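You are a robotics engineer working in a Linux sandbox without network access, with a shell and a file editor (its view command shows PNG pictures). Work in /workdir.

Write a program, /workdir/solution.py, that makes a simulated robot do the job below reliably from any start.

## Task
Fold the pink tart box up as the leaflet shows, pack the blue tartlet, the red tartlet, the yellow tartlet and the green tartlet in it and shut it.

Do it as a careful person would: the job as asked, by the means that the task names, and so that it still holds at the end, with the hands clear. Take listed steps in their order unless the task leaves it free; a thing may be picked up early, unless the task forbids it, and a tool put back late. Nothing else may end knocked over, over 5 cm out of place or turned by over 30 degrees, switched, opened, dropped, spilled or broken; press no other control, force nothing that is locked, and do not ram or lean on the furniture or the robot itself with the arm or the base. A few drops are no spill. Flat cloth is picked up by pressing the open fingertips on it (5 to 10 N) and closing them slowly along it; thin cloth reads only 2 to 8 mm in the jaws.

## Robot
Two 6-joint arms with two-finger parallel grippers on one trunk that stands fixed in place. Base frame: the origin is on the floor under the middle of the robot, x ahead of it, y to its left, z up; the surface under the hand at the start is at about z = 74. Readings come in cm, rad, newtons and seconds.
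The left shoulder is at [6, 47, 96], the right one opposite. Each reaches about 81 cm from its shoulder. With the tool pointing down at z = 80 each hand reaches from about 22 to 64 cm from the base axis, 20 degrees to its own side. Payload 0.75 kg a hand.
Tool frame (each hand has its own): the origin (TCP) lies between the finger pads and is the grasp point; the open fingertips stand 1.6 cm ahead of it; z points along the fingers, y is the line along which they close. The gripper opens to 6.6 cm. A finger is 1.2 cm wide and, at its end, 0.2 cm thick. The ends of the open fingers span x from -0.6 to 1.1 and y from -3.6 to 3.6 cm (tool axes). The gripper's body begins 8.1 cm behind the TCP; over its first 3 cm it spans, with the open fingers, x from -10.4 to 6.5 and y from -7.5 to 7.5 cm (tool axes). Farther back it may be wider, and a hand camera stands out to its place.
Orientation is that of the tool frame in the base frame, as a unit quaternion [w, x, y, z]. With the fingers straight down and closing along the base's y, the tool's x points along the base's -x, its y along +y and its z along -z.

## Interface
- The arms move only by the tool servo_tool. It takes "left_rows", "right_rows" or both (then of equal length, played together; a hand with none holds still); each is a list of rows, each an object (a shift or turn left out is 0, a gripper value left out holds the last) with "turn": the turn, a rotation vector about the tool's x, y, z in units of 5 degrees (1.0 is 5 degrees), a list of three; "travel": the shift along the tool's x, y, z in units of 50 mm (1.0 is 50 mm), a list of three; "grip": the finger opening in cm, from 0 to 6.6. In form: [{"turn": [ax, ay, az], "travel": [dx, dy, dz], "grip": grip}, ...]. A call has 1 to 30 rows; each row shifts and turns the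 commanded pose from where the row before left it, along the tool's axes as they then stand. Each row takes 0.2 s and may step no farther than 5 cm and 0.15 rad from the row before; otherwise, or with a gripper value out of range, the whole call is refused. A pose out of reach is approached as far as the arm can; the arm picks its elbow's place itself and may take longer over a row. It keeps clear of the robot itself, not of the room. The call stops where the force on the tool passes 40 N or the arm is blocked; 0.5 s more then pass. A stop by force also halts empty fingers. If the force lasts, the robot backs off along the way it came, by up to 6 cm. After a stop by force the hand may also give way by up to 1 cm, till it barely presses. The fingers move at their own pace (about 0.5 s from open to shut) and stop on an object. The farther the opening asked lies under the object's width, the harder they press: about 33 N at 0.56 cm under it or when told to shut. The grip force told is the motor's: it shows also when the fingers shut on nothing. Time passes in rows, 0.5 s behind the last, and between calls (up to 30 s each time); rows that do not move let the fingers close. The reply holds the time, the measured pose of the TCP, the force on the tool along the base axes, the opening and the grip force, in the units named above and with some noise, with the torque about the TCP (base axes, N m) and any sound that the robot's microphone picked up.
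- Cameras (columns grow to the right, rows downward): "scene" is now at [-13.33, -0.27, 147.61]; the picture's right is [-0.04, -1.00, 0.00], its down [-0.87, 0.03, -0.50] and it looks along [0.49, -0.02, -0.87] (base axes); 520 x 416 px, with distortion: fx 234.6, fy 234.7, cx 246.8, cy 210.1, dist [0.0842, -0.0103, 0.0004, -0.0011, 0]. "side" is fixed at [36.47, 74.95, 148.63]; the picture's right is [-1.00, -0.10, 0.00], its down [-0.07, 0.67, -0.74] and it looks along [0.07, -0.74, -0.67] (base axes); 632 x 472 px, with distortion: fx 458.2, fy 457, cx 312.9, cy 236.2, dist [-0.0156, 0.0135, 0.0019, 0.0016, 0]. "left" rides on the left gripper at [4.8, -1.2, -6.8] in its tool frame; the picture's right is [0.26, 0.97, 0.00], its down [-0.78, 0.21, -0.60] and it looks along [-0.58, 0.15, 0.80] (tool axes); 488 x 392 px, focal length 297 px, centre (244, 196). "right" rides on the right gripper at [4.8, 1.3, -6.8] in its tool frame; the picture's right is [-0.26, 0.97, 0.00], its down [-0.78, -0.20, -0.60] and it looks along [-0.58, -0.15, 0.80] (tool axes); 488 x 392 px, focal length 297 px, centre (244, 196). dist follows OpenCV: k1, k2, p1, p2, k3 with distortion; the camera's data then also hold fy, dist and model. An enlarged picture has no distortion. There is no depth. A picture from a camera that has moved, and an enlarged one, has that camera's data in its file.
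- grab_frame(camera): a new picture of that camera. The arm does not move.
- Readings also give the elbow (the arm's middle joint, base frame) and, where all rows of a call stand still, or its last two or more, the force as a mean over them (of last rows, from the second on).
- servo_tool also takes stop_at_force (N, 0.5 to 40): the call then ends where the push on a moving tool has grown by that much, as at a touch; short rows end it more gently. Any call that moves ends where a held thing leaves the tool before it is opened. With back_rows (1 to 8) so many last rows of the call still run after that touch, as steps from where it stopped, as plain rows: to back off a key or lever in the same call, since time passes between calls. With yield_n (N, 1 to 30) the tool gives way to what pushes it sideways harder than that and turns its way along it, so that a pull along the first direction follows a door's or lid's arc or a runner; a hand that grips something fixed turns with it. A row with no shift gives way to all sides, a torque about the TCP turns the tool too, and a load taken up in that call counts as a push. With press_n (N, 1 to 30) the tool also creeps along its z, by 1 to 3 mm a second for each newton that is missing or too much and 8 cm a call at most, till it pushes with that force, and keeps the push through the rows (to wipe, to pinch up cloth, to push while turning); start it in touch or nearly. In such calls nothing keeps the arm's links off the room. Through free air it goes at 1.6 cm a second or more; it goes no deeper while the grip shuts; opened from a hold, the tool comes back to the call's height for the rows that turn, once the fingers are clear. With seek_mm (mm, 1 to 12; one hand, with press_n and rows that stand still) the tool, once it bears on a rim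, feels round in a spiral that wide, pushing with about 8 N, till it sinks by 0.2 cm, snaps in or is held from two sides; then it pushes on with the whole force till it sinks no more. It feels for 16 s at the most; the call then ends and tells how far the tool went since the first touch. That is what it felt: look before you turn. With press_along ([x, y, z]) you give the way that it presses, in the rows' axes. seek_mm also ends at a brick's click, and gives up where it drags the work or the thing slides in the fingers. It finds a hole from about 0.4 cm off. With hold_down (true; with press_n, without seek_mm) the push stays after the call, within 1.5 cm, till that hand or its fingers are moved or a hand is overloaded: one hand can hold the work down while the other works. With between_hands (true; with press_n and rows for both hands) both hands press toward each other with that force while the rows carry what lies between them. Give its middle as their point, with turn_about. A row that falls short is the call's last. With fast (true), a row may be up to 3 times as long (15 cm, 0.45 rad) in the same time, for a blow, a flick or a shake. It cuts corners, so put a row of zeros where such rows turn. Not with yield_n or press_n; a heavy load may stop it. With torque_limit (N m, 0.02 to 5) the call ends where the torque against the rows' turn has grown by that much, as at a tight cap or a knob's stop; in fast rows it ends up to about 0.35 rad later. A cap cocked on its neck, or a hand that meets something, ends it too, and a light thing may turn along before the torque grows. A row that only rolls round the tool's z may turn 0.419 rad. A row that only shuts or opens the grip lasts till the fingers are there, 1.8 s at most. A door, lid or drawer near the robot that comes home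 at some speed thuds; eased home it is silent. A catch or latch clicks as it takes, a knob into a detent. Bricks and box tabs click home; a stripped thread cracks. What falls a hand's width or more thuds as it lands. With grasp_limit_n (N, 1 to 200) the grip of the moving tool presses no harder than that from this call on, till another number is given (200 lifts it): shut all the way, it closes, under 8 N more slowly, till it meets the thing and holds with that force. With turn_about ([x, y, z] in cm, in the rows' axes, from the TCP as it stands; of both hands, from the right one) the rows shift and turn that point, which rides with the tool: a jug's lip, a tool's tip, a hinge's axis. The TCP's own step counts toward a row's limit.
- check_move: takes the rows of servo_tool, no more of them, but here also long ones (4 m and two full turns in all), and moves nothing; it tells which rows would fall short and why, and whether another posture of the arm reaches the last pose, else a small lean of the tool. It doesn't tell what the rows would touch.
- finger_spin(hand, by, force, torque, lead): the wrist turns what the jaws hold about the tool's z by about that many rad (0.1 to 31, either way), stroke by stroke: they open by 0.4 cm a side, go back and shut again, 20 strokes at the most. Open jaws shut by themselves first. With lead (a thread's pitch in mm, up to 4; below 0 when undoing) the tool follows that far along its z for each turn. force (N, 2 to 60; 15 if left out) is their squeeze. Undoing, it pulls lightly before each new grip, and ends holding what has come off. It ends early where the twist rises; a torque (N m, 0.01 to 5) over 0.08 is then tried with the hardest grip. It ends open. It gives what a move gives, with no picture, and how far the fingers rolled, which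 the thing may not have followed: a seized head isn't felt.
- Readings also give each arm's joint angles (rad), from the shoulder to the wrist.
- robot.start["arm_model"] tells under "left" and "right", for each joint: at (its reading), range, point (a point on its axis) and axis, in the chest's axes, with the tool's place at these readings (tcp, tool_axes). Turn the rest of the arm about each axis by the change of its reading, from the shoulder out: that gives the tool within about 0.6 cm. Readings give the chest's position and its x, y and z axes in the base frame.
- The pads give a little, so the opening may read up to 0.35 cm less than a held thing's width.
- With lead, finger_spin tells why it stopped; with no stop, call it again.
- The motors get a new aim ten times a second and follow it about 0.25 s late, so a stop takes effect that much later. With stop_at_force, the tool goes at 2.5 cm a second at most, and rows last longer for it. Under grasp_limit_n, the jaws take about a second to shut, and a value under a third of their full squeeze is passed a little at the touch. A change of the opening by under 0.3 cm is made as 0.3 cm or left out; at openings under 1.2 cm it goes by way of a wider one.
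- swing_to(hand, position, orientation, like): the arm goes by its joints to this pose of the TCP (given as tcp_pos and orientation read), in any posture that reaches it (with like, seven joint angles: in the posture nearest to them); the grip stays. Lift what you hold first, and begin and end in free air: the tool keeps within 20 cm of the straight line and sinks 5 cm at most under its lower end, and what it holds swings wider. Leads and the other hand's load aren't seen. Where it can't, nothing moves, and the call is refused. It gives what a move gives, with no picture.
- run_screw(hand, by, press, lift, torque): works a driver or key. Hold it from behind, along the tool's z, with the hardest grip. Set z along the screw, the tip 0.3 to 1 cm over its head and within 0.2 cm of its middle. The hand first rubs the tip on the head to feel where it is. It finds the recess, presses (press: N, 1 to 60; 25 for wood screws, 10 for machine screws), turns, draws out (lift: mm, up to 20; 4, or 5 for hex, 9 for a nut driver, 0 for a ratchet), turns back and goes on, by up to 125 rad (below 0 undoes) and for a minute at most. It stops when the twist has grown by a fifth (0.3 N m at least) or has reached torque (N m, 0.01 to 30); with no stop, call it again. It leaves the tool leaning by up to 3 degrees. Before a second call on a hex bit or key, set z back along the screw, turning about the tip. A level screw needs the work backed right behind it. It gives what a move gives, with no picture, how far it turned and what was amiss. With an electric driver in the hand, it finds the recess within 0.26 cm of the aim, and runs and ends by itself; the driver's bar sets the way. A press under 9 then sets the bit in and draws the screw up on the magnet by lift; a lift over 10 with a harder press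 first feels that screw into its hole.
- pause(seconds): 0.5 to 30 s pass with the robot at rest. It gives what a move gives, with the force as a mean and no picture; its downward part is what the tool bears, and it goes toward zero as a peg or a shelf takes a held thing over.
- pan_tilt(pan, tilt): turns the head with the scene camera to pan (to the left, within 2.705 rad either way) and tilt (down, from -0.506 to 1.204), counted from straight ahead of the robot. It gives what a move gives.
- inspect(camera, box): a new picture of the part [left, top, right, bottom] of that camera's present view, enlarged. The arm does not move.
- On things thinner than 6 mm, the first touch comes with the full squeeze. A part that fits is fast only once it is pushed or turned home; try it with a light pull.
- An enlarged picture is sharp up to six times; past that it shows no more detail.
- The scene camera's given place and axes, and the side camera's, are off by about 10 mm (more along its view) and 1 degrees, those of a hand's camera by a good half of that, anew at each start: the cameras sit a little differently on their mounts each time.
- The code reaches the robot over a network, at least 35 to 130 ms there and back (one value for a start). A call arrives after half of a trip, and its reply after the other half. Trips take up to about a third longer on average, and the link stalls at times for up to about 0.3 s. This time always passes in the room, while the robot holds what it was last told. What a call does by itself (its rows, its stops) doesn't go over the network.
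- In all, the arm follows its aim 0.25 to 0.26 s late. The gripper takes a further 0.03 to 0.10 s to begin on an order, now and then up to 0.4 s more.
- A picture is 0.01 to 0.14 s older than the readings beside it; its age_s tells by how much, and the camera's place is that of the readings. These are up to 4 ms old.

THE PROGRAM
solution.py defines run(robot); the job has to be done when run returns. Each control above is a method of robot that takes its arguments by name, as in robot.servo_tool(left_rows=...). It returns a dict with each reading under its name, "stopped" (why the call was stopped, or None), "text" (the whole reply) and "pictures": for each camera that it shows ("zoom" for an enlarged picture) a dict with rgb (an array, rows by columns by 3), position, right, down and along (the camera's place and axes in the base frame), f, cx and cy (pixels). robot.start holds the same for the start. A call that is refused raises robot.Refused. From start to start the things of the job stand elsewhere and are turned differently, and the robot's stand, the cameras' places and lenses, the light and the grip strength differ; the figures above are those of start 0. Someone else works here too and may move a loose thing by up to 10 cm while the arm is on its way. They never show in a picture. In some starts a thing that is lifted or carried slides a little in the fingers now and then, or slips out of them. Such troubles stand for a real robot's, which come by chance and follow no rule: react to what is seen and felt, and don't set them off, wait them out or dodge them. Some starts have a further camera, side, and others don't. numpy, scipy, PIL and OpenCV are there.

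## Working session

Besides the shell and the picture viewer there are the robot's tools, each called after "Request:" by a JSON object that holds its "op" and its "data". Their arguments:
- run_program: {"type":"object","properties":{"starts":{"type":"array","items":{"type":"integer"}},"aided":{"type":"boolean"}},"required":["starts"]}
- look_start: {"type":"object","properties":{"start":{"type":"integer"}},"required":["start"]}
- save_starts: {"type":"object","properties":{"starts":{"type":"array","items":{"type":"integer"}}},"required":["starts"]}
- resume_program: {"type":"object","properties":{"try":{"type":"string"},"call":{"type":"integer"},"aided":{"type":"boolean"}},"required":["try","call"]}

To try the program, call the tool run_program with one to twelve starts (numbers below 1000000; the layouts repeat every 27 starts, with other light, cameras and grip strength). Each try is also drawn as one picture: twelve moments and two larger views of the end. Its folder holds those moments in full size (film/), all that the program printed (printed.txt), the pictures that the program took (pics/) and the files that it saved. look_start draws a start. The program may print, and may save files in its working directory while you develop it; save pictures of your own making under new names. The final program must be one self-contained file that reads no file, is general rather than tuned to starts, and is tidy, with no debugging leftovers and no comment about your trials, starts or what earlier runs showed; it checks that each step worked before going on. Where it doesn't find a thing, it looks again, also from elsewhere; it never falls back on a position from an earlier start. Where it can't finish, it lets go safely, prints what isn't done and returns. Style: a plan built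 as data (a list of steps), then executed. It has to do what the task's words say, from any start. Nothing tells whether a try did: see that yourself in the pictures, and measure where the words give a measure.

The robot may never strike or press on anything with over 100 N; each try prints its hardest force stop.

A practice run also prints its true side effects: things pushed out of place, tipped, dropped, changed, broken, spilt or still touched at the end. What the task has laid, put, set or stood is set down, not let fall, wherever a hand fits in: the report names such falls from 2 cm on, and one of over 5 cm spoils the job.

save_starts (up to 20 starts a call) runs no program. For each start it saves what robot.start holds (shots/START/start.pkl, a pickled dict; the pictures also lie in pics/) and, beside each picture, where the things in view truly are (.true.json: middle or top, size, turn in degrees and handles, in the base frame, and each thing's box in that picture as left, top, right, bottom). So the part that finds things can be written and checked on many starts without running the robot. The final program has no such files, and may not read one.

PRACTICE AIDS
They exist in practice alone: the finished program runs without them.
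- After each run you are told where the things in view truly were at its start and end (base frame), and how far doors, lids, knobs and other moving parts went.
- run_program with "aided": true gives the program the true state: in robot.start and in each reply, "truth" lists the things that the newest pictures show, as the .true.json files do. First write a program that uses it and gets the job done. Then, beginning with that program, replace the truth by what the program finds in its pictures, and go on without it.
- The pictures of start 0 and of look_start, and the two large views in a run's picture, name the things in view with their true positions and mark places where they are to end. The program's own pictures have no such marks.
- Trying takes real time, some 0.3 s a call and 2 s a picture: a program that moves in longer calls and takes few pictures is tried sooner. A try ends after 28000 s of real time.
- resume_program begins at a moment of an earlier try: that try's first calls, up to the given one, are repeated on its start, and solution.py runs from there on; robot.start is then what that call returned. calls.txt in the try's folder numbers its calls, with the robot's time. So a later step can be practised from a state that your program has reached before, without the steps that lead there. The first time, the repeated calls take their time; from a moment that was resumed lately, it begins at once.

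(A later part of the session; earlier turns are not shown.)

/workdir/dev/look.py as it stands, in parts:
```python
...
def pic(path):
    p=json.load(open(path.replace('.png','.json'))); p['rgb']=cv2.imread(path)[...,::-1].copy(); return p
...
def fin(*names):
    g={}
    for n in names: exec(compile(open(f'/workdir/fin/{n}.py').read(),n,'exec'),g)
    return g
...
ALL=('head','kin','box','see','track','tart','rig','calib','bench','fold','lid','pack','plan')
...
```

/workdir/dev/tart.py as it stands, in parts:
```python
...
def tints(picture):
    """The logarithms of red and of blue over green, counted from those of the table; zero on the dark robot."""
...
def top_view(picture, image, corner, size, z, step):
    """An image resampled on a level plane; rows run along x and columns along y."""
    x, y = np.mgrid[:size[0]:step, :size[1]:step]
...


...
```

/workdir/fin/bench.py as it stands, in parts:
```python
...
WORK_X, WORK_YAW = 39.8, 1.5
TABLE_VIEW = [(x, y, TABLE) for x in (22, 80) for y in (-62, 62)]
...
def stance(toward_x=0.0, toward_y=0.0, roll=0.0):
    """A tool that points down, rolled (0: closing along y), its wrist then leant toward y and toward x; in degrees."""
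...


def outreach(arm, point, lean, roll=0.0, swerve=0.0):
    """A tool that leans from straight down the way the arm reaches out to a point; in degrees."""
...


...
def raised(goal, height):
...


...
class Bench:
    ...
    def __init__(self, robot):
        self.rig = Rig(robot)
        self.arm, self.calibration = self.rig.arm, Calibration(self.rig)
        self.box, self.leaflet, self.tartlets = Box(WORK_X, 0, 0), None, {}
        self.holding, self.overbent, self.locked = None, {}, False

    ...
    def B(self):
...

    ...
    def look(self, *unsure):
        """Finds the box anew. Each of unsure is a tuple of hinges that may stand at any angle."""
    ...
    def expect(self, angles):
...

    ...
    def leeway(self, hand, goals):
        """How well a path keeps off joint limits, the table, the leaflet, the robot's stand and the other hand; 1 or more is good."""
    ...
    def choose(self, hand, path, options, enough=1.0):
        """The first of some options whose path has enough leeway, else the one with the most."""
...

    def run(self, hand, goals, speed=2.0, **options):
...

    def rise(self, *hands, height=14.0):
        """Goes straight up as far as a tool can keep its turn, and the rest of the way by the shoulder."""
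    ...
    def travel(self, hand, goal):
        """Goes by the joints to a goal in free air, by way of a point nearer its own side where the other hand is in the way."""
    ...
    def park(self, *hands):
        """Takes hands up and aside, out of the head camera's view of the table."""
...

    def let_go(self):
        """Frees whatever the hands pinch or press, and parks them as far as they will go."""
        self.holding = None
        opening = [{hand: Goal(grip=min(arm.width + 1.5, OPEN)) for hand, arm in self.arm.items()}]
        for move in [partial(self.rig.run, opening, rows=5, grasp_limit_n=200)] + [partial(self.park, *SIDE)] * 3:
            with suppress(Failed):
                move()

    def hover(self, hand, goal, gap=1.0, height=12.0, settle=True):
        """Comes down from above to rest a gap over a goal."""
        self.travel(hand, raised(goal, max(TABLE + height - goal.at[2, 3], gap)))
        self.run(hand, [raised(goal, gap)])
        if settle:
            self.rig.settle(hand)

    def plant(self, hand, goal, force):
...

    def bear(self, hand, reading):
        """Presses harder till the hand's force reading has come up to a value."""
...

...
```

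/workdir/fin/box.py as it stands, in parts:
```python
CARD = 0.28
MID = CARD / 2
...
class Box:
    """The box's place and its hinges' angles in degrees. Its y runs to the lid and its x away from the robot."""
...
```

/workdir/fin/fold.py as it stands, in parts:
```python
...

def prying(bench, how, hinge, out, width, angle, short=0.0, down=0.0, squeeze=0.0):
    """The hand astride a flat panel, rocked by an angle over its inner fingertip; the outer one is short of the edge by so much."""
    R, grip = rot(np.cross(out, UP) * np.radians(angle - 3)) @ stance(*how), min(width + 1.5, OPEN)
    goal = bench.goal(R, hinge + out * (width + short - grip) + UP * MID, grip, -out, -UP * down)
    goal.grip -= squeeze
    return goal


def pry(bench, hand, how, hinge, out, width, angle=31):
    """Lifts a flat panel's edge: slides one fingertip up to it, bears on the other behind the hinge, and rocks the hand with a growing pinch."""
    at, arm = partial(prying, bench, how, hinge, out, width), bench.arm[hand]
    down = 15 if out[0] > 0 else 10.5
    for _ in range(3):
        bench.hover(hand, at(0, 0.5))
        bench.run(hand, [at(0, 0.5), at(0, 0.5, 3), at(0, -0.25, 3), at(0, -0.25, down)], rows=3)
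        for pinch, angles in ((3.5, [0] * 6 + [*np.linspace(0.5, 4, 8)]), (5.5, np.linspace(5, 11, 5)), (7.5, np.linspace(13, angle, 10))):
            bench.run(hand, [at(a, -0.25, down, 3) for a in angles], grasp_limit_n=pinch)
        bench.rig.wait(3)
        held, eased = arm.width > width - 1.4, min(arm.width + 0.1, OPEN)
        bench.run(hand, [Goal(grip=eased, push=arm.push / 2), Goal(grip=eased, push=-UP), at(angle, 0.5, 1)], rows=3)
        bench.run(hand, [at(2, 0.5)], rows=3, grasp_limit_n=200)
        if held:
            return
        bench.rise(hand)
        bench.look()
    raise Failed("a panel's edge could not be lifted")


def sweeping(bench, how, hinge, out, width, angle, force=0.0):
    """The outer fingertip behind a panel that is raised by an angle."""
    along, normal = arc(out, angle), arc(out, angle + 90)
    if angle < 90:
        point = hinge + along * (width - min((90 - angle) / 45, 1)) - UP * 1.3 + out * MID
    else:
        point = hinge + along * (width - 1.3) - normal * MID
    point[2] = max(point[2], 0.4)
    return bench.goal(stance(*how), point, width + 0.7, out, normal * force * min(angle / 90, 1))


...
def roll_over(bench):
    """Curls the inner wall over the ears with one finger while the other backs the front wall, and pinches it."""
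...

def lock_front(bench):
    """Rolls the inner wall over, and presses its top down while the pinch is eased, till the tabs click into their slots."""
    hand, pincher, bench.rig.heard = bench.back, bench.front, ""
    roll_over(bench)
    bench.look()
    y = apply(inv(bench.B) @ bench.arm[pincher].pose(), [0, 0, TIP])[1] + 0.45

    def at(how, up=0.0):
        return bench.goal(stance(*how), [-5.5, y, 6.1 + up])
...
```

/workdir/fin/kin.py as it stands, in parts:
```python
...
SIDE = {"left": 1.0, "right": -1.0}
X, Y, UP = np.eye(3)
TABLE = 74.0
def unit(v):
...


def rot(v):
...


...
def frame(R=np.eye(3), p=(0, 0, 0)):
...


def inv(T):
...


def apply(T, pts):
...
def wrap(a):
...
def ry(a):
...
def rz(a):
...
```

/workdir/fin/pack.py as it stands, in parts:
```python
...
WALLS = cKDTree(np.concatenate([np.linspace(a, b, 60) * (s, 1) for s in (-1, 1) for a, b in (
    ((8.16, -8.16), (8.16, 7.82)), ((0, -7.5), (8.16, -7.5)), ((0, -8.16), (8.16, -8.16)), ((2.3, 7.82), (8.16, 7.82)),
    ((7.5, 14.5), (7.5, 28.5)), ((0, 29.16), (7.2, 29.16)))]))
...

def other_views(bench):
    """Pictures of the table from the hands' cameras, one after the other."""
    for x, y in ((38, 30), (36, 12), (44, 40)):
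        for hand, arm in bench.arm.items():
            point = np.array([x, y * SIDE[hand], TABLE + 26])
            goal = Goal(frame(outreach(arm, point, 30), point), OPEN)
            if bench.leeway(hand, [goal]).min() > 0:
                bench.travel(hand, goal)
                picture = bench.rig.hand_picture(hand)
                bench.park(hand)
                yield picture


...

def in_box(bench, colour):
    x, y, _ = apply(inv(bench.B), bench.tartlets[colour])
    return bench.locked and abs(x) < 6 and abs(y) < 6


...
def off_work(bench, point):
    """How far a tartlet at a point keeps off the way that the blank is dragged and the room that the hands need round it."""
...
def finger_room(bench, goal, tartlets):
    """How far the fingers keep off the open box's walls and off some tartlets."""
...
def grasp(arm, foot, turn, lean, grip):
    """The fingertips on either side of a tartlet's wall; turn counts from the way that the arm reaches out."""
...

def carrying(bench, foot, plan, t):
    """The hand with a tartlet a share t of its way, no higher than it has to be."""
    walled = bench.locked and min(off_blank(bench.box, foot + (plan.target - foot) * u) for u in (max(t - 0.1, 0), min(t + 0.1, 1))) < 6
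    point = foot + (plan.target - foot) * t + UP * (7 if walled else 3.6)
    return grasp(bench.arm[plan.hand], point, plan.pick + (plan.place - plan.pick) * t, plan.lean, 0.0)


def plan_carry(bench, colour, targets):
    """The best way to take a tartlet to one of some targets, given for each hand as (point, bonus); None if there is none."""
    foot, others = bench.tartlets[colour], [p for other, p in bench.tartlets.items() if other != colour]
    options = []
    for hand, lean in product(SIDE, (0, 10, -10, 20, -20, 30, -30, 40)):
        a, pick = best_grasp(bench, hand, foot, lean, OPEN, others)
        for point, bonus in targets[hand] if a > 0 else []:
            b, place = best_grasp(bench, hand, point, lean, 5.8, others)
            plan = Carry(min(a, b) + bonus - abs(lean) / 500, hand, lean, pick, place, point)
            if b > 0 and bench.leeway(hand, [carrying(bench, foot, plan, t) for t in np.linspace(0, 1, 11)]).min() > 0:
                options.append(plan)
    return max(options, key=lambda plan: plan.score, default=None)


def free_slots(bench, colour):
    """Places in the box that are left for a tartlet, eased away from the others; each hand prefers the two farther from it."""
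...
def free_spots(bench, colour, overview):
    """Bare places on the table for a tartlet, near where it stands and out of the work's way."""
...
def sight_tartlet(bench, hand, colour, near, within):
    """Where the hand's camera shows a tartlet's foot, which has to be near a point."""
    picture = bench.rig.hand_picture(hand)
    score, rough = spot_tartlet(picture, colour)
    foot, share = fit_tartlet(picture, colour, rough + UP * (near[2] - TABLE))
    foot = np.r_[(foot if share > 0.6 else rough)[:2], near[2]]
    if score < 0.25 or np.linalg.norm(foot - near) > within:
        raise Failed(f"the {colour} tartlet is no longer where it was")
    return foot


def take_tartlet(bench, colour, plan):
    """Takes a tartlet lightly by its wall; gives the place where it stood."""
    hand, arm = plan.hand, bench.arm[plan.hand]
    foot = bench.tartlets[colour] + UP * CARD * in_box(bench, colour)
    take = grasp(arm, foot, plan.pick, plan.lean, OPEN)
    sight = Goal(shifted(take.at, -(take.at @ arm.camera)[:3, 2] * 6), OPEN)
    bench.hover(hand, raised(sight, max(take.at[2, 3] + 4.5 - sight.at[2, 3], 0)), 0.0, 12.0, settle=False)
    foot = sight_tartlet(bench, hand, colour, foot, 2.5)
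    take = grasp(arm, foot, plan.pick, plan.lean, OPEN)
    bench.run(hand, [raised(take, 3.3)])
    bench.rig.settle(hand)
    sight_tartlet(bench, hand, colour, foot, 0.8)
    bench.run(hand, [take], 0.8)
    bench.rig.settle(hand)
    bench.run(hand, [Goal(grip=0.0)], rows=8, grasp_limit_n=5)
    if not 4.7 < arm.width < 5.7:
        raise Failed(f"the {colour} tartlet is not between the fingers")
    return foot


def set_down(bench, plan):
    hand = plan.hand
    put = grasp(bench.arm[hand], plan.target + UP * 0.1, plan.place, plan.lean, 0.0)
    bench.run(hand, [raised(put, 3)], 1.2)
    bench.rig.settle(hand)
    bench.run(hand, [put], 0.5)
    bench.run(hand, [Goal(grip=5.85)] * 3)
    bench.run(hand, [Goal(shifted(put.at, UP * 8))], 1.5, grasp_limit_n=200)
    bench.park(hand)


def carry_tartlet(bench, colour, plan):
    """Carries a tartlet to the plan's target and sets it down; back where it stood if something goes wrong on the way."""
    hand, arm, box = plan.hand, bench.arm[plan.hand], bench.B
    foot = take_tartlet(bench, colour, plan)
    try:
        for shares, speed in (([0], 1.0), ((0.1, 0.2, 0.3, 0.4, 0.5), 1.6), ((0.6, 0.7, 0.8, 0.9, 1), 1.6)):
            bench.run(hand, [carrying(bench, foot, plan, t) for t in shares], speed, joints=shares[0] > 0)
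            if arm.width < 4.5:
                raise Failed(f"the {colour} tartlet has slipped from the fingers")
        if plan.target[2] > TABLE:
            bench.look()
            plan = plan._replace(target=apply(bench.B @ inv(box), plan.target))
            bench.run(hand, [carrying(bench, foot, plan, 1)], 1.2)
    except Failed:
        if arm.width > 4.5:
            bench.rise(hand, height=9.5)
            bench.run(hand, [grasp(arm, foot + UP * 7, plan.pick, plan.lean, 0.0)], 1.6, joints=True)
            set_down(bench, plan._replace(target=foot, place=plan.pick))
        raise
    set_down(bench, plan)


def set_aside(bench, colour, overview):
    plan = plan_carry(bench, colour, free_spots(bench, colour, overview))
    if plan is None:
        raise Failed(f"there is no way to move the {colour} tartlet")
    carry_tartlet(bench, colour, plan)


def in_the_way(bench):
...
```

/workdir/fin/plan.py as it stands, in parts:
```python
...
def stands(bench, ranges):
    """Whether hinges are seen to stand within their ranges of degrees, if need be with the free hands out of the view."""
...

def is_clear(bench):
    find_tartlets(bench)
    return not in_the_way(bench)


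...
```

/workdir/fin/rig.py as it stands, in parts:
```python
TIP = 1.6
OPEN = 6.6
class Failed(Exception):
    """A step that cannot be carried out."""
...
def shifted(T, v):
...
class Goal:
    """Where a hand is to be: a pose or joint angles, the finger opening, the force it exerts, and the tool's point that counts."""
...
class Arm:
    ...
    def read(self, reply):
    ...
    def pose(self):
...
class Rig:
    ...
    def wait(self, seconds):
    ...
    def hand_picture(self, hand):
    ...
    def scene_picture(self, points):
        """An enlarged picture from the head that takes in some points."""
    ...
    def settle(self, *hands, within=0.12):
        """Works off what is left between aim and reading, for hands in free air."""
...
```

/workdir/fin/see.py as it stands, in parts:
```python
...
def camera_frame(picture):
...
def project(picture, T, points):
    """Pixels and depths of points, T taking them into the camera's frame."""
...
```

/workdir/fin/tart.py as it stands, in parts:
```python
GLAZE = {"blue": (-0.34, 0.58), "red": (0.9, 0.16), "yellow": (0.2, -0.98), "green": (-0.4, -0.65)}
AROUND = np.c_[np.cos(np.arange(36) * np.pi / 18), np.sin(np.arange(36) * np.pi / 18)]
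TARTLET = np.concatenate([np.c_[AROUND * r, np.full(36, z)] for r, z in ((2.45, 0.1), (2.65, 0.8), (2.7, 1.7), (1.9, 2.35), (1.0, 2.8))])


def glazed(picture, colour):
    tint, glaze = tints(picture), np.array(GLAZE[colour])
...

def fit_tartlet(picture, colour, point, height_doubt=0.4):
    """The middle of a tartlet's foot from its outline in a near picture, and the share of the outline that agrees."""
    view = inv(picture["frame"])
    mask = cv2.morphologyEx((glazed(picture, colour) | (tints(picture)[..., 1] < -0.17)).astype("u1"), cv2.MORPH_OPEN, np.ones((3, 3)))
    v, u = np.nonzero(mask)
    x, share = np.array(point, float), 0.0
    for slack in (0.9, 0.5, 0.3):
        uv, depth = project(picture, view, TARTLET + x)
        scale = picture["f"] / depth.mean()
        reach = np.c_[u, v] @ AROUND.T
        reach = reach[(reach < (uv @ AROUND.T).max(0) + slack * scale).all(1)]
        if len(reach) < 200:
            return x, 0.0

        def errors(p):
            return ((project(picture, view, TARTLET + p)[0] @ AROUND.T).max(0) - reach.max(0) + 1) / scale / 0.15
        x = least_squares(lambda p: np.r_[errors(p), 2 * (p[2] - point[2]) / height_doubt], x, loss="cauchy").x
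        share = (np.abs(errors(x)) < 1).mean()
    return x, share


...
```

View /workdir/pics/t.png

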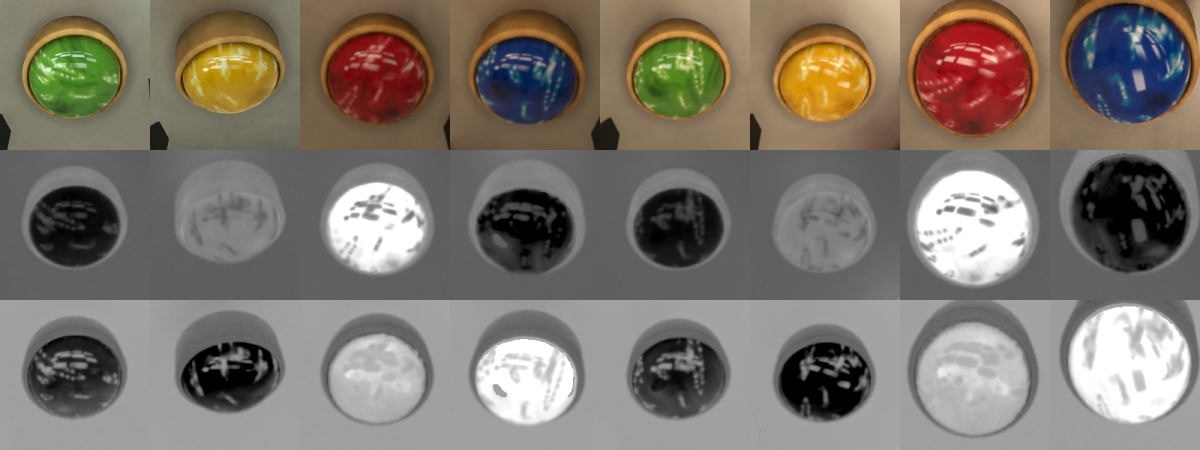

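```bash
cd /workdir; python3 - <<'E'
def sub(p,old,new,n=1):
    s=open(p).read(); assert s.count(old)>=1,(p,old); assert n==0 or s.count(old)==n,(p,old,s.count(old)); open(p,'w').write(s.replace(old,new))
def between(p,a,b,new):
    s=open(p).read(); i=s.index(a); j=s.index(b,i) if b else len(s); open(p,'w').write(s[:i]+new+s[j:])
# --- let_go
between('fin/bench.py','    def let_go(self):','    def hover(','''    def let_go(self):
        """Frees whatever the hands pinch or press, opens them wide so that nothing hangs on a finger, and parks them."""
        def open_by(gap):
            self.rig.run([{hand: Goal(grip=min(arm.width + gap, OPEN)) for hand, arm in self.arm.items()}], rows=5, grasp_limit_n=200)

        def ease_off():
            self.rig.run([{hand: Goal(arm.aim - np.eye(6)[1] * 0.025) for hand, arm in self.arm.items()}], rows=3)
        self.holding = None
        for move in [partial(open_by, 1.5), ease_off, partial(open_by, OPEN)] + [partial(self.park, *SIDE)] * 3:
            with suppress(Failed, self.rig.robot.Refused):
                move()

''')
sub('fin/bench.py','self.box, self.leaflet, self.tartlets = Box(WORK_X, 0, 0), None, {}','self.box, self.leaflet, self.tartlets, self.fallen = Box(WORK_X, 0, 0), None, {}, set()')
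# --- pry
between('fin/fold.py','def prying(','def sweeping(','''def prying(bench, how, hinge, out, width, angle, short=0.0, down=0.0, squeeze=0.0):
    """The hand astride a flat panel, rocked by an angle over its inner fingertip; the outer one is short of the edge by so much."""
    R, grip = rot(np.cross(out, UP) * np.radians(angle - 3)) @ stance(*how), min(width + 1.5, OPEN)
    goal = bench.goal(R, hinge + out * (width + short - grip) + UP * MID, grip, -out, -UP * down)
    goal.grip -= squeeze
    return goal


def pry(bench, hand, how, hinge, out, width, angle=31):
    """Lifts a flat panel's edge: slides one fingertip up to it, bears on the other behind the hinge, and rocks the hand with a growing pinch."""
    at, arm, far = partial(prying, bench, how, hinge, out, width), bench.arm[hand], out[0] > 0
    down = 15 if far else 10.5

    def rocked(a):
        """At a far edge the pinch makes the arm yield toward its own side, which the aim makes up for."""
        goal = at(a, -0.25, down, 3)
        goal.at = shifted(goal.at, -Y * SIDE[hand] * far * (0.35 + a / 60))
        return goal
    for hardest in (7.5, 10, 8.5):
        bench.hover(hand, at(0, 0.5))
        bench.run(hand, [at(0, 0.5), at(0, 0.5, 3), at(0, -0.25, 3), at(0, -0.25, down)], rows=3)
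        for pinch, angles in ((3.5, [0] * 6 + [*np.linspace(0.5, 4, 8)]), (5.5, np.linspace(5, 11, 5)), (hardest, np.linspace(13, angle, 10))):
            bench.run(hand, [rocked(a) for a in angles], grasp_limit_n=pinch)
        bench.rig.wait(5)
        held, eased = arm.width > width - 1.0, min(arm.width + 0.1, OPEN)
        bench.run(hand, [Goal(grip=eased, push=arm.push / 2), Goal(grip=eased, push=-UP), at(angle, 0.5, 1)], rows=3)
        bench.run(hand, [at(2, 0.5)], rows=3, grasp_limit_n=200)
        if held:
            return
        bench.rise(hand)
        bench.look()
    raise Failed("a panel's edge could not be lifted")


''')
sub('fin/fold.py','point[2] = max(point[2], 0.4)','point[2] = max(point[2], 0.25)',2)
# --- lock
between('fin/fold.py','def lock_front(',None,'''def pressing(bench, how, y, up=0.0):
    """The shut fingers' ends on the wall top, their lower corner at y."""
    return bench.goal(stance(*how), [-5.5, y, 6.1 + up])


def press_top(bench, how, y):
    """Presses on the wall top while the pinch is eased, till the tabs click. Gives the side to which the fingers slid off, if they did."""
    hand, pincher = bench.back, bench.front
    bench.run(hand, [pressing(bench, how, y, 1.0)])
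    bench.rig.settle(hand)
    bench.plant(hand, pressing(bench, how, y), 8)
    bench.run(pincher, [Goal(grip=0)], rows=3, grasp_limit_n=6)
    for reading, grip in ((20, 0), (25, 0), (30, 0), (32, 0), (32, 0.95), (33, 0.95), (33, 1.25), (33, 0)):
        tip = apply(inv(bench.B) @ bench.arm[hand].pose(), [0, 0, TIP])
        if "click" in bench.rig.heard:
            break
        if tip[2] < 5.4:
            return np.sign(tip[1] + 7.8)
        bench.bear(hand, reading)
        bench.run(pincher, [Goal(grip=grip)])
        bench.rig.wait(4)
    return 0


def lock_front(bench):
    """Rolls the inner wall over, and presses its top down till the tabs are heard to click into their slots."""
    hand, pincher, bench.rig.heard = bench.back, bench.front, ""
    roll_over(bench)
    bench.look()
    y = (apply(inv(bench.B) @ bench.arm[pincher].pose(), [0, 0, TIP])[1] - 7.75) / 2 + 0.35

    def away(how):
        return Goal(shifted(pressing(bench, how, y, 5).at, bench.B[:3, :3] @ [-3, 3, 0]), 0)
    how = bench.choose(hand, lambda how: [pressing(bench, how, y), pressing(bench, how, y, 1.5), away(how)], [(-30, 15, -90), (-30, 20, -90), (-35, 20, -90)])
    bench.travel(hand, away(how))
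    for _ in range(3):
        slid = press_top(bench, how, y)
        if not slid:
            break
        bench.run(hand, [Goal(), raised(Goal(bench.arm[hand].pose()), 3.5)], rows=3)
        y -= 0.35 * slid
    bench.locked = "click" in bench.rig.heard
    if bench.locked:
        bench.expect({"wall top": 86, "inner wall": 94})
    bench.run(pincher, [Goal(grip=2.6 if bench.locked else OPEN)] * 3)
    bench.run(hand, [Goal(), pressing(bench, how, y, 1.5)], rows=3)
    bench.run(hand, [away(how)], 3.0)
    bench.run(pincher, [Goal(shifted(bench.arm[pincher].pose(), UP * 7))], grasp_limit_n=200)
    bench.park(hand)
    bench.park(pincher)
''')
# --- tartlet perception
between('fin/tart.py','TARTLET = ','def fit_tartlet(','''

def rings(*sizes):
    return np.concatenate([np.c_[AROUND * radius, np.full(len(AROUND), z)] for radius, z in sizes])


TARTLET = rings((2.45, 0.1), (2.65, 0.8), (2.7, 1.7), (1.9, 2.35), (1.0, 2.8))
CRUST, DOME = rings((2.55, -0.9), (2.7, 0.9)), rings((2.35, 0.9), (1.9, 1.45), (1.0, 1.9))


def glazed(picture, colour):
    tint, glaze = tints(picture), np.array(GLAZE[colour])
    along, across = tint @ unit(glaze), tint @ unit([glaze[1], -glaze[0]])
    return (along > (0.72 if colour in ("red", "yellow") else 0.5) * np.linalg.norm(glaze)) & (np.abs(across) < 0.33 * along)


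def crusty(picture):
    return (np.abs(tints(picture) - (0.23, -0.42)) < (0.16, 0.22)).all(-1)


def spot_tartlet(picture, looks, taken=()):
    """How well the best patch of some pixels makes a tartlet away from the places that are taken, and where that stands."""
    corner, step = np.array([15.0, -75.0]), 0.25
    seen = top_view(picture, looks, corner, (65, 150), TABLE + 2.3, step)
    for point in taken:
        cv2.circle(seen, ((point[:2] - corner) / step).astype(int)[::-1].tolist(), int(4.2 / step), 0, -1)
    r = np.hypot(*np.mgrid[-20:21, -20:21]) * step
    disc, ring = r < 2.2, (r > 3.2) & (r < 5)
    score = cv2.filter2D(seen, -1, disc / disc.sum() - 2 * ring / ring.sum())
    return score.max(), np.r_[corner + np.array(np.unravel_index(score.argmax(), score.shape)) * step, TABLE]


def resting(tilt):
    """How high the middle of a tartlet's wall lies when it is tilted by so many degrees."""
    return -(np.r_[CRUST, DOME] @ ry(np.radians(tilt))[2]).min()


def fit_posture(picture, colour, foot):
    """For a tartlet that lies any way up near a point: how well it fits, the middle of its wall, its tilt and the way its top faces."""
    view, eye, glaze = inv(picture["frame"]), picture["frame"][:3, 3], glazed(picture, colour)
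    seen = np.dstack([crusty(picture) & ~glaze, glaze]).astype("f4")

    def match(point, tilt, facing):
        R, middle = rz(np.radians(facing)) @ ry(np.radians(tilt)), np.r_[point[:2], foot[2] + resting(tilt)]
        uv, depth = project(picture, view, middle)
        half, shift = int(3.7 * picture["f"] / depth), int(3.0 * picture["f"] / depth)
        shape = np.zeros((2 * half + 1, 2 * half + 1, 2), "f4")
        for part, weights in [(CRUST, (2, 1)), (DOME, (1, 2))][::1 if (eye - middle) @ R[:, 2] > 0.9 else -1]:
            outline = project(picture, view, middle + part @ R.T)[0] - uv + half
            cv2.fillConvexPoly(shape, cv2.convexHull(outline.round().astype("i4")), weights)
        near = cv2.warpAffine(seen, np.c_[np.eye(2), half + shift - uv], (2 * (half + shift) + 1,) * 2)
        score = (cv2.matchTemplate(near, shape, cv2.TM_CCORR) - shape.any(-1).sum()) / (np.pi * (2.7 * picture["f"] / depth) ** 2)
        u, v = uv + np.unravel_index(score.argmax(), score.shape)[::-1] - shift
        ray = picture["frame"][:3, :3] @ [u - picture["cx"], v - picture["cy"], picture["f"]]
        return score.max(), eye + ray * (middle[2] - eye[2]) / ray[2], tilt, facing
    best = (0, foot)
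    for _ in range(2):
        fits = [match(best[1], *posture) for posture in [(0, 0), (180, 0), *product((35, 60, 90), range(0, 360, 10))]]
        best = max(fits, key=lambda fit: fit[0] + 0.06 * (fit[2] % 90 == 0))
    return best


''')
sub('fin/tart.py','np.sin(np.arange(36) * np.pi / 18)]\n\n\n\n','np.sin(np.arange(36) * np.pi / 18)]\n\n\n',0) if '18)]\n\n\n\n' in open('fin/tart.py').read() else None
# --- pack
between('fin/pack.py','def other_views(','def in_box(','''def viewing(bench, point, distance):
    """The hands that can hold their camera a distance from a point, the nearer first, each with its steepest such pose."""
    for hand in sorted(SIDE, key=lambda hand: -point[1] * SIDE[hand]):
        arm, goals = bench.arm[hand], []
        for lean, swerve in product((-20, -10, 0, 10, 20), (0, 30, -30)):
            T = frame(outreach(arm, point, lean, swerve=swerve))
            goals.append(Goal(shifted(T, point - apply(T @ arm.camera, [0, 0, distance])), OPEN))
        goals = [goal for goal in goals if goal.at[2, 3] > TABLE + 9 and bench.leeway(hand, [goal]).min() > 0.5]
        if goals:
            yield hand, goals[0]


def hand_views(bench, points, distance):
    """Pictures of some points from the hands' cameras, one after the other."""
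    for point in points:
        for hand, goal in viewing(bench, np.array(point, float), distance):
            bench.travel(hand, goal)
            picture = bench.rig.hand_picture(hand)
            bench.park(hand)
            yield picture


def find_tartlets(bench):
    """Finds all tartlets anew, with the hands' cameras too where the head's does not show one. One that fell may show only its crust."""
    def take(picture, colours):
        for colour in sorted(colours, key=lambda colour: colour in bench.fallen):
            score, foot = spot_tartlet(picture, glazed(picture, colour))
            if score < 0.3 and colour in bench.fallen:
                others = [p for other, p in bench.tartlets.items() if other != colour]
                score, foot = spot_tartlet(picture, glazed(picture, colour) | crusty(picture), others)
            if score > 0.3:
                bench.tartlets[colour] = foot
        return [colour for colour in GLAZE if colour not in bench.tartlets]
    bench.park(*SIDE)
    bench.tartlets = {}
    overview = bench.rig.scene_picture(TABLE_VIEW)
    take(overview, GLAZE)
    missing = take(bench.look(), [colour for colour in GLAZE if colour not in bench.tartlets or in_box(bench, colour)])
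    views = hand_views(bench, [(x, y, TABLE) for x, y in ((42, 0), (34, 32), (34, -32), (56, 28), (56, -28))], 36)
    while missing:
        picture = next(views, None)
        if picture is None:
            raise Failed(f"the {missing[0]} tartlet is not to be seen")
        missing = take(picture, missing)
    return overview


''')
between('fin/pack.py','def carrying(','def plan_carry(','''def clearance(bench, start, end, t):
    """How high a tartlet has to be carried a share t of its way: over the other tartlets, and over the box's walls near those."""
    near = apply(inv(bench.B), [start + (end - start) * u for u in (max(t - 0.1, 0), min(t + 0.1, 1))])[:, :2]
    return 7.0 if bench.locked and (WALLS.query(near)[0].min() < 6 or np.abs(near).max(1).min() < 8) else 3.6


def carrying(bench, foot, plan, t):
    point = foot + (plan.target - foot) * t + UP * clearance(bench, foot, plan.target, t)
    return grasp(bench.arm[plan.hand], point, plan.pick + (plan.place - plan.pick) * t, plan.lean, 0.0)


''')
sub('fin/pack.py','score, rough = spot_tartlet(picture, colour)','score, rough = spot_tartlet(picture, glazed(picture, colour))')
sub('fin/pack.py','''    bench.run(hand, [take], 0.8)
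    bench.rig.settle(hand)
    bench.run(hand, [Goal(grip=0.0)], rows=8, grasp_limit_n=5)
    if not 4.7 < arm.width < 5.7:
        raise Failed(f"the {colour} tartlet is not between the fingers")
    return foot
''','''    close_on(bench, hand, colour, take)
    return foot
''')
sub('fin/pack.py','def take_tartlet(','''def close_on(bench, hand, colour, goal):
    """Goes down round a tartlet and grips it lightly. It counts as fallen till it has been set down."""
    bench.fallen.add(colour)
    bench.run(hand, [goal], 0.8)
    bench.rig.settle(hand)
    bench.run(hand, [Goal(grip=0.0)], rows=8, grasp_limit_n=5)
    if not 4.7 < bench.arm[hand].width < 5.7:
        raise Failed(f"the {colour} tartlet is not between the fingers")


def take_tartlet(''')
sub('fin/pack.py','''        raise
    set_down(bench, plan)
''','''        raise
    set_down(bench, plan)
    bench.fallen.discard(colour)


def turning(bench, middle, tilt, by, option):
    """The path on which a hand takes a tilted tartlet across its wall, turns it by an angle, and sets it on a spot."""
    hand, sign, lean, pick, place, spot = option
    end, path = spot + UP * (resting(tilt - by) + 0.15), []
    for t, up in [(0, 0)] + [(t, 1) for t in np.linspace(0, 1, 7)] + [(1, 0)]:
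        point = middle + (end - middle) * t
        point[2] = TABLE + 2.5 + clearance(bench, middle, end, t) if up else point[2]
        R = outreach(bench.arm[hand], point, lean + sign * by * t, swerve=pick + (place - pick) * t)
        path.append(Goal(frame(R, point - R[:, 2] * (TIP - 0.6)), OPEN))
    return path


def turn_over(bench, colour, overview, middle, tilt, facing):
    """Turns a tilted tartlet so far that it settles on its base, or on its rim if it lay upside down."""
    others, by = [p for other, p in bench.tartlets.items() if other != colour], min(tilt - 20, 85)
    spots, options = free_spots(bench, colour, overview), []

    def room(option, part):
        path = turning(bench, middle, tilt, by, option)[part]
        return min(bench.leeway(option[0], path).min(), finger_room(bench, path[0], others) / 0.7, 1.0)
    for hand, sign, lean in product(SIDE, (1, -1), range(-40, 51, 10)):
        way = middle - bench.arm[hand].kin.shoulder
        picks = range(-150, 151, 30) if tilt == 180 else [np.degrees(wrap(np.radians(facing + 90 - 90 * sign) - np.arctan2(way[1], way[0])))]
        pick = max(picks, key=lambda pick: room((hand, sign, lean, pick, pick, middle), slice(2)))
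        if -40 <= lean + sign * by <= 50 and room((hand, sign, lean, pick, pick, middle), slice(2)) > 0:
            options += [(hand, sign, lean, pick, pick + more, spot) for more in range(-90, 91, 30) for spot, _ in spots[hand]]
    option = max(options, key=lambda option: room(option, slice(None)) - abs(option[4] - option[3]) / 900, default=None)
    if option is None or room(option, slice(None)) < 0:
        raise Failed(f"there is no way to stand the {colour} tartlet up")
    hand, path = option[0], turning(bench, middle, tilt, by, option)
    bench.hover(hand, path[0], 4.5, 14.0)
    close_on(bench, hand, colour, path[0])
    bench.run(hand, [Goal(goal.at) for goal in path[1:-1]] + [Goal(shifted(path[-1].at, UP * 2))], 1.2, joints=True)
    bench.rig.settle(hand)
    bench.run(hand, [Goal(path[-1].at)], 0.5)
    bench.run(hand, [path[-1]] * 4 + [raised(path[-1], 6)], 1.2, grasp_limit_n=200)
    bench.park(hand)


def stand_up(bench, colour):
    """Finds the tartlets; looks closely at one that has fallen, and turns it till it stands upright."""
    for _ in range(4):
        overview = find_tartlets(bench)
        if colour not in bench.fallen:
            return overview
        foot = bench.tartlets[colour] + UP * CARD * in_box(bench, colour)
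        fits = (fit_posture(picture, colour, foot) for picture in hand_views(bench, [foot + UP * 2], 22))
        _, middle, tilt, facing = next((fit for fit in fits if fit[0] > 0.4), (None,) * 4)
        if tilt == 0:
            return overview
        if tilt:
            turn_over(bench, colour, overview, middle, tilt, facing)
    raise Failed(f"the {colour} tartlet does not stand upright")
''')
between('fin/pack.py','def set_aside(',None,'''def set_aside(bench, colour):
    plan = plan_carry(bench, colour, free_spots(bench, colour, stand_up(bench, colour)))
    if plan is None:
        raise Failed(f"there is no way to move the {colour} tartlet")
    carry_tartlet(bench, colour, plan)


def in_the_way(bench):
    """The tartlets that stand where the box is to be folded, and those that have fallen."""
    find_tartlets(bench)
    return [colour for colour, foot in bench.tartlets.items() if off_work(bench, foot) < 0 or colour in bench.fallen]


def clear_table(bench):
    for colour in in_the_way(bench):
        set_aside(bench, colour)


def pack(bench, colour):
    """Packs a tartlet, by way of a nearer place on the table where one grasp does not serve for both ends."""
    stand_up(bench, colour)
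    plan = plan_carry(bench, colour, free_slots(bench, colour))
    if plan is None or plan.score < 0.4:
        set_aside(bench, colour)
        find_tartlets(bench)
        plan = plan_carry(bench, colour, free_slots(bench, colour))
    if plan is None:
        raise Failed(f"there is no way to pack the {colour} tartlet")
    carry_tartlet(bench, colour, plan)


def is_packed(bench, colour):
    """Whether a tartlet has been set down in the box and is seen there, clear of where the flap comes down."""
    find_tartlets(bench)
    return colour not in bench.fallen and in_box(bench, colour) and apply(inv(bench.B), bench.tartlets[colour])[1] > -3.3
''')
sub('fin/plan.py','''def is_clear(bench):
    find_tartlets(bench)
    return not in_the_way(bench)
''','''def is_clear(bench):
    return not in_the_way(bench)
''')
E
dev/build.sh 99; python3 - <<'E'
import sys,time; sys.path.insert(0,'/workdir/dev')
from look import *
g=fin(*ALL); globals().update({k:v for k,v in g.items() if not k.startswith('__')})
res=[]
for r in sorted(glob.glob('/workdir/runs/055_start1*')):
    fs=sorted(glob.glob(f'{r}/pics/*_left.png')+glob.glob(f'{r}/pics/*_right.png'),key=lambda f:int(f.split('/')[-1].split('_')[0]))
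    for f in fs[::-1][1:8:2]:
        p=pic(f); p['frame']=camera_frame(p)
        if p['frame'][2,3]>95: continue
        sc,c=max((spot_tartlet(p,glazed(p,c))[0]-np.linalg.norm(spot_tartlet(p,glazed(p,c))[1]-p['frame'][:3,3])/50,c) for c in GLAZE); foot=spot_tartlet(p,glazed(p,c))[1]
        t=time.time(); s,m,tilt,fa=fit_posture(p,c,foot+[.7,-.7,0]); res.append('%s %.2f t%d d%.1f %.1fs'%(c[0],s,tilt,np.linalg.norm((m-fit_tartlet(p,c,foot)[0])[:2]),time.time()-t))
print(res)
p=pic('/workdir/runs/055_start7/pics/602_left.png'); p['frame']=camera_frame(p); print(fit_posture(p,'red',np.array([48.4,29.7,74])))
p=pic('/workdir/runs/055_start7/pics/598_zoom.png'); p['frame']=camera_frame(p); o=[spot_tartlet(p,glazed(p,c))[1] for c in GLAZE if c!='red']; print(spot_tartlet(p,glazed(p,'red')|crusty(p),o))
fp=[]
for r in sorted(glob.glob('/workdir/runs/05[25]_start*')):
    fs=sorted(glob.glob(f'{r}/pics/*_zoom.png'),key=lambda f:int(f.split('/')[-1].split('_')[0])); p=pic(fs[0]); p['frame']=camera_frame(p)
    o=[spot_tartlet(p,glazed(p,c))[1] for c in GLAZE]; fp.append(round(float(spot_tartlet(p,crusty(p),o)[0]),2))
print(fp)
E
```

```text
['g 0.76 t0 d0.7 1.4s', 'y 0.68 t0 d0.8 1.4s', 'r 0.35 t0 d1.3 1.3s', 'b 0.34 t0 d0.8 1.9s', 'g 0.62 t0 d0.3 1.8s', 'y 0.57 t0 d0.4 1.8s', 'r 0.47 t0 d0.2 1.4s', 'b 0.51 t0 d0.2 2.4s', 'g 0.80 t0 d0.4 1.2s', 'y 0.70 t0 d1.4 1.1s', 'r 0.42 t0 d0.3 2.0s', 'b 0.46 t0 d0.6 1.9s', 'g 0.81 t0 d0.5 1.2s', 'y 0.80 t0 d0.4 1.6s', 'r 0.63 t0 d0.5 1.5s', 'b 0.45 t0 d0.1 2.4s', 'g 0.81 t0 d0.4 1.7s', 'y 0.75 t0 d0.3 1.8s', 'r 0.50 t0 d0.3 1.2s', 'b 0.59 t0 d0.2 1.6s', 'g 0.61 t0 d0.4 1.2s', 'y 0.70 t0 d0.1 1.2s', 'r 0.56 t0 d0.1 1.0s', 'b 0.64 t0 d0.3 1.1s', 'g 0.75 t0 d0.0 1.1s', 'g 0.66 t0 d0.1 1.1s', 'g 0.65 t0 d0.2 0.7s', 'r 0.68 t0 d1.1 1.1s']
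(np.float64(0.16025527451866248), array([49.79, 29.18, 76.7 ]), 90, 60)
(np.float32(0.92809266), array([47.75, 29.75, 74.  ]))
[0.06, 0.21, 0.06, 0.16, 0.13, 0.1, 0.2, 0.06, 0.08, 0.07, 0.18, 0.18, 0.22, 0.1, 0.15, 0.1, 0.12, 0.02, 0.12, 0.03]
```

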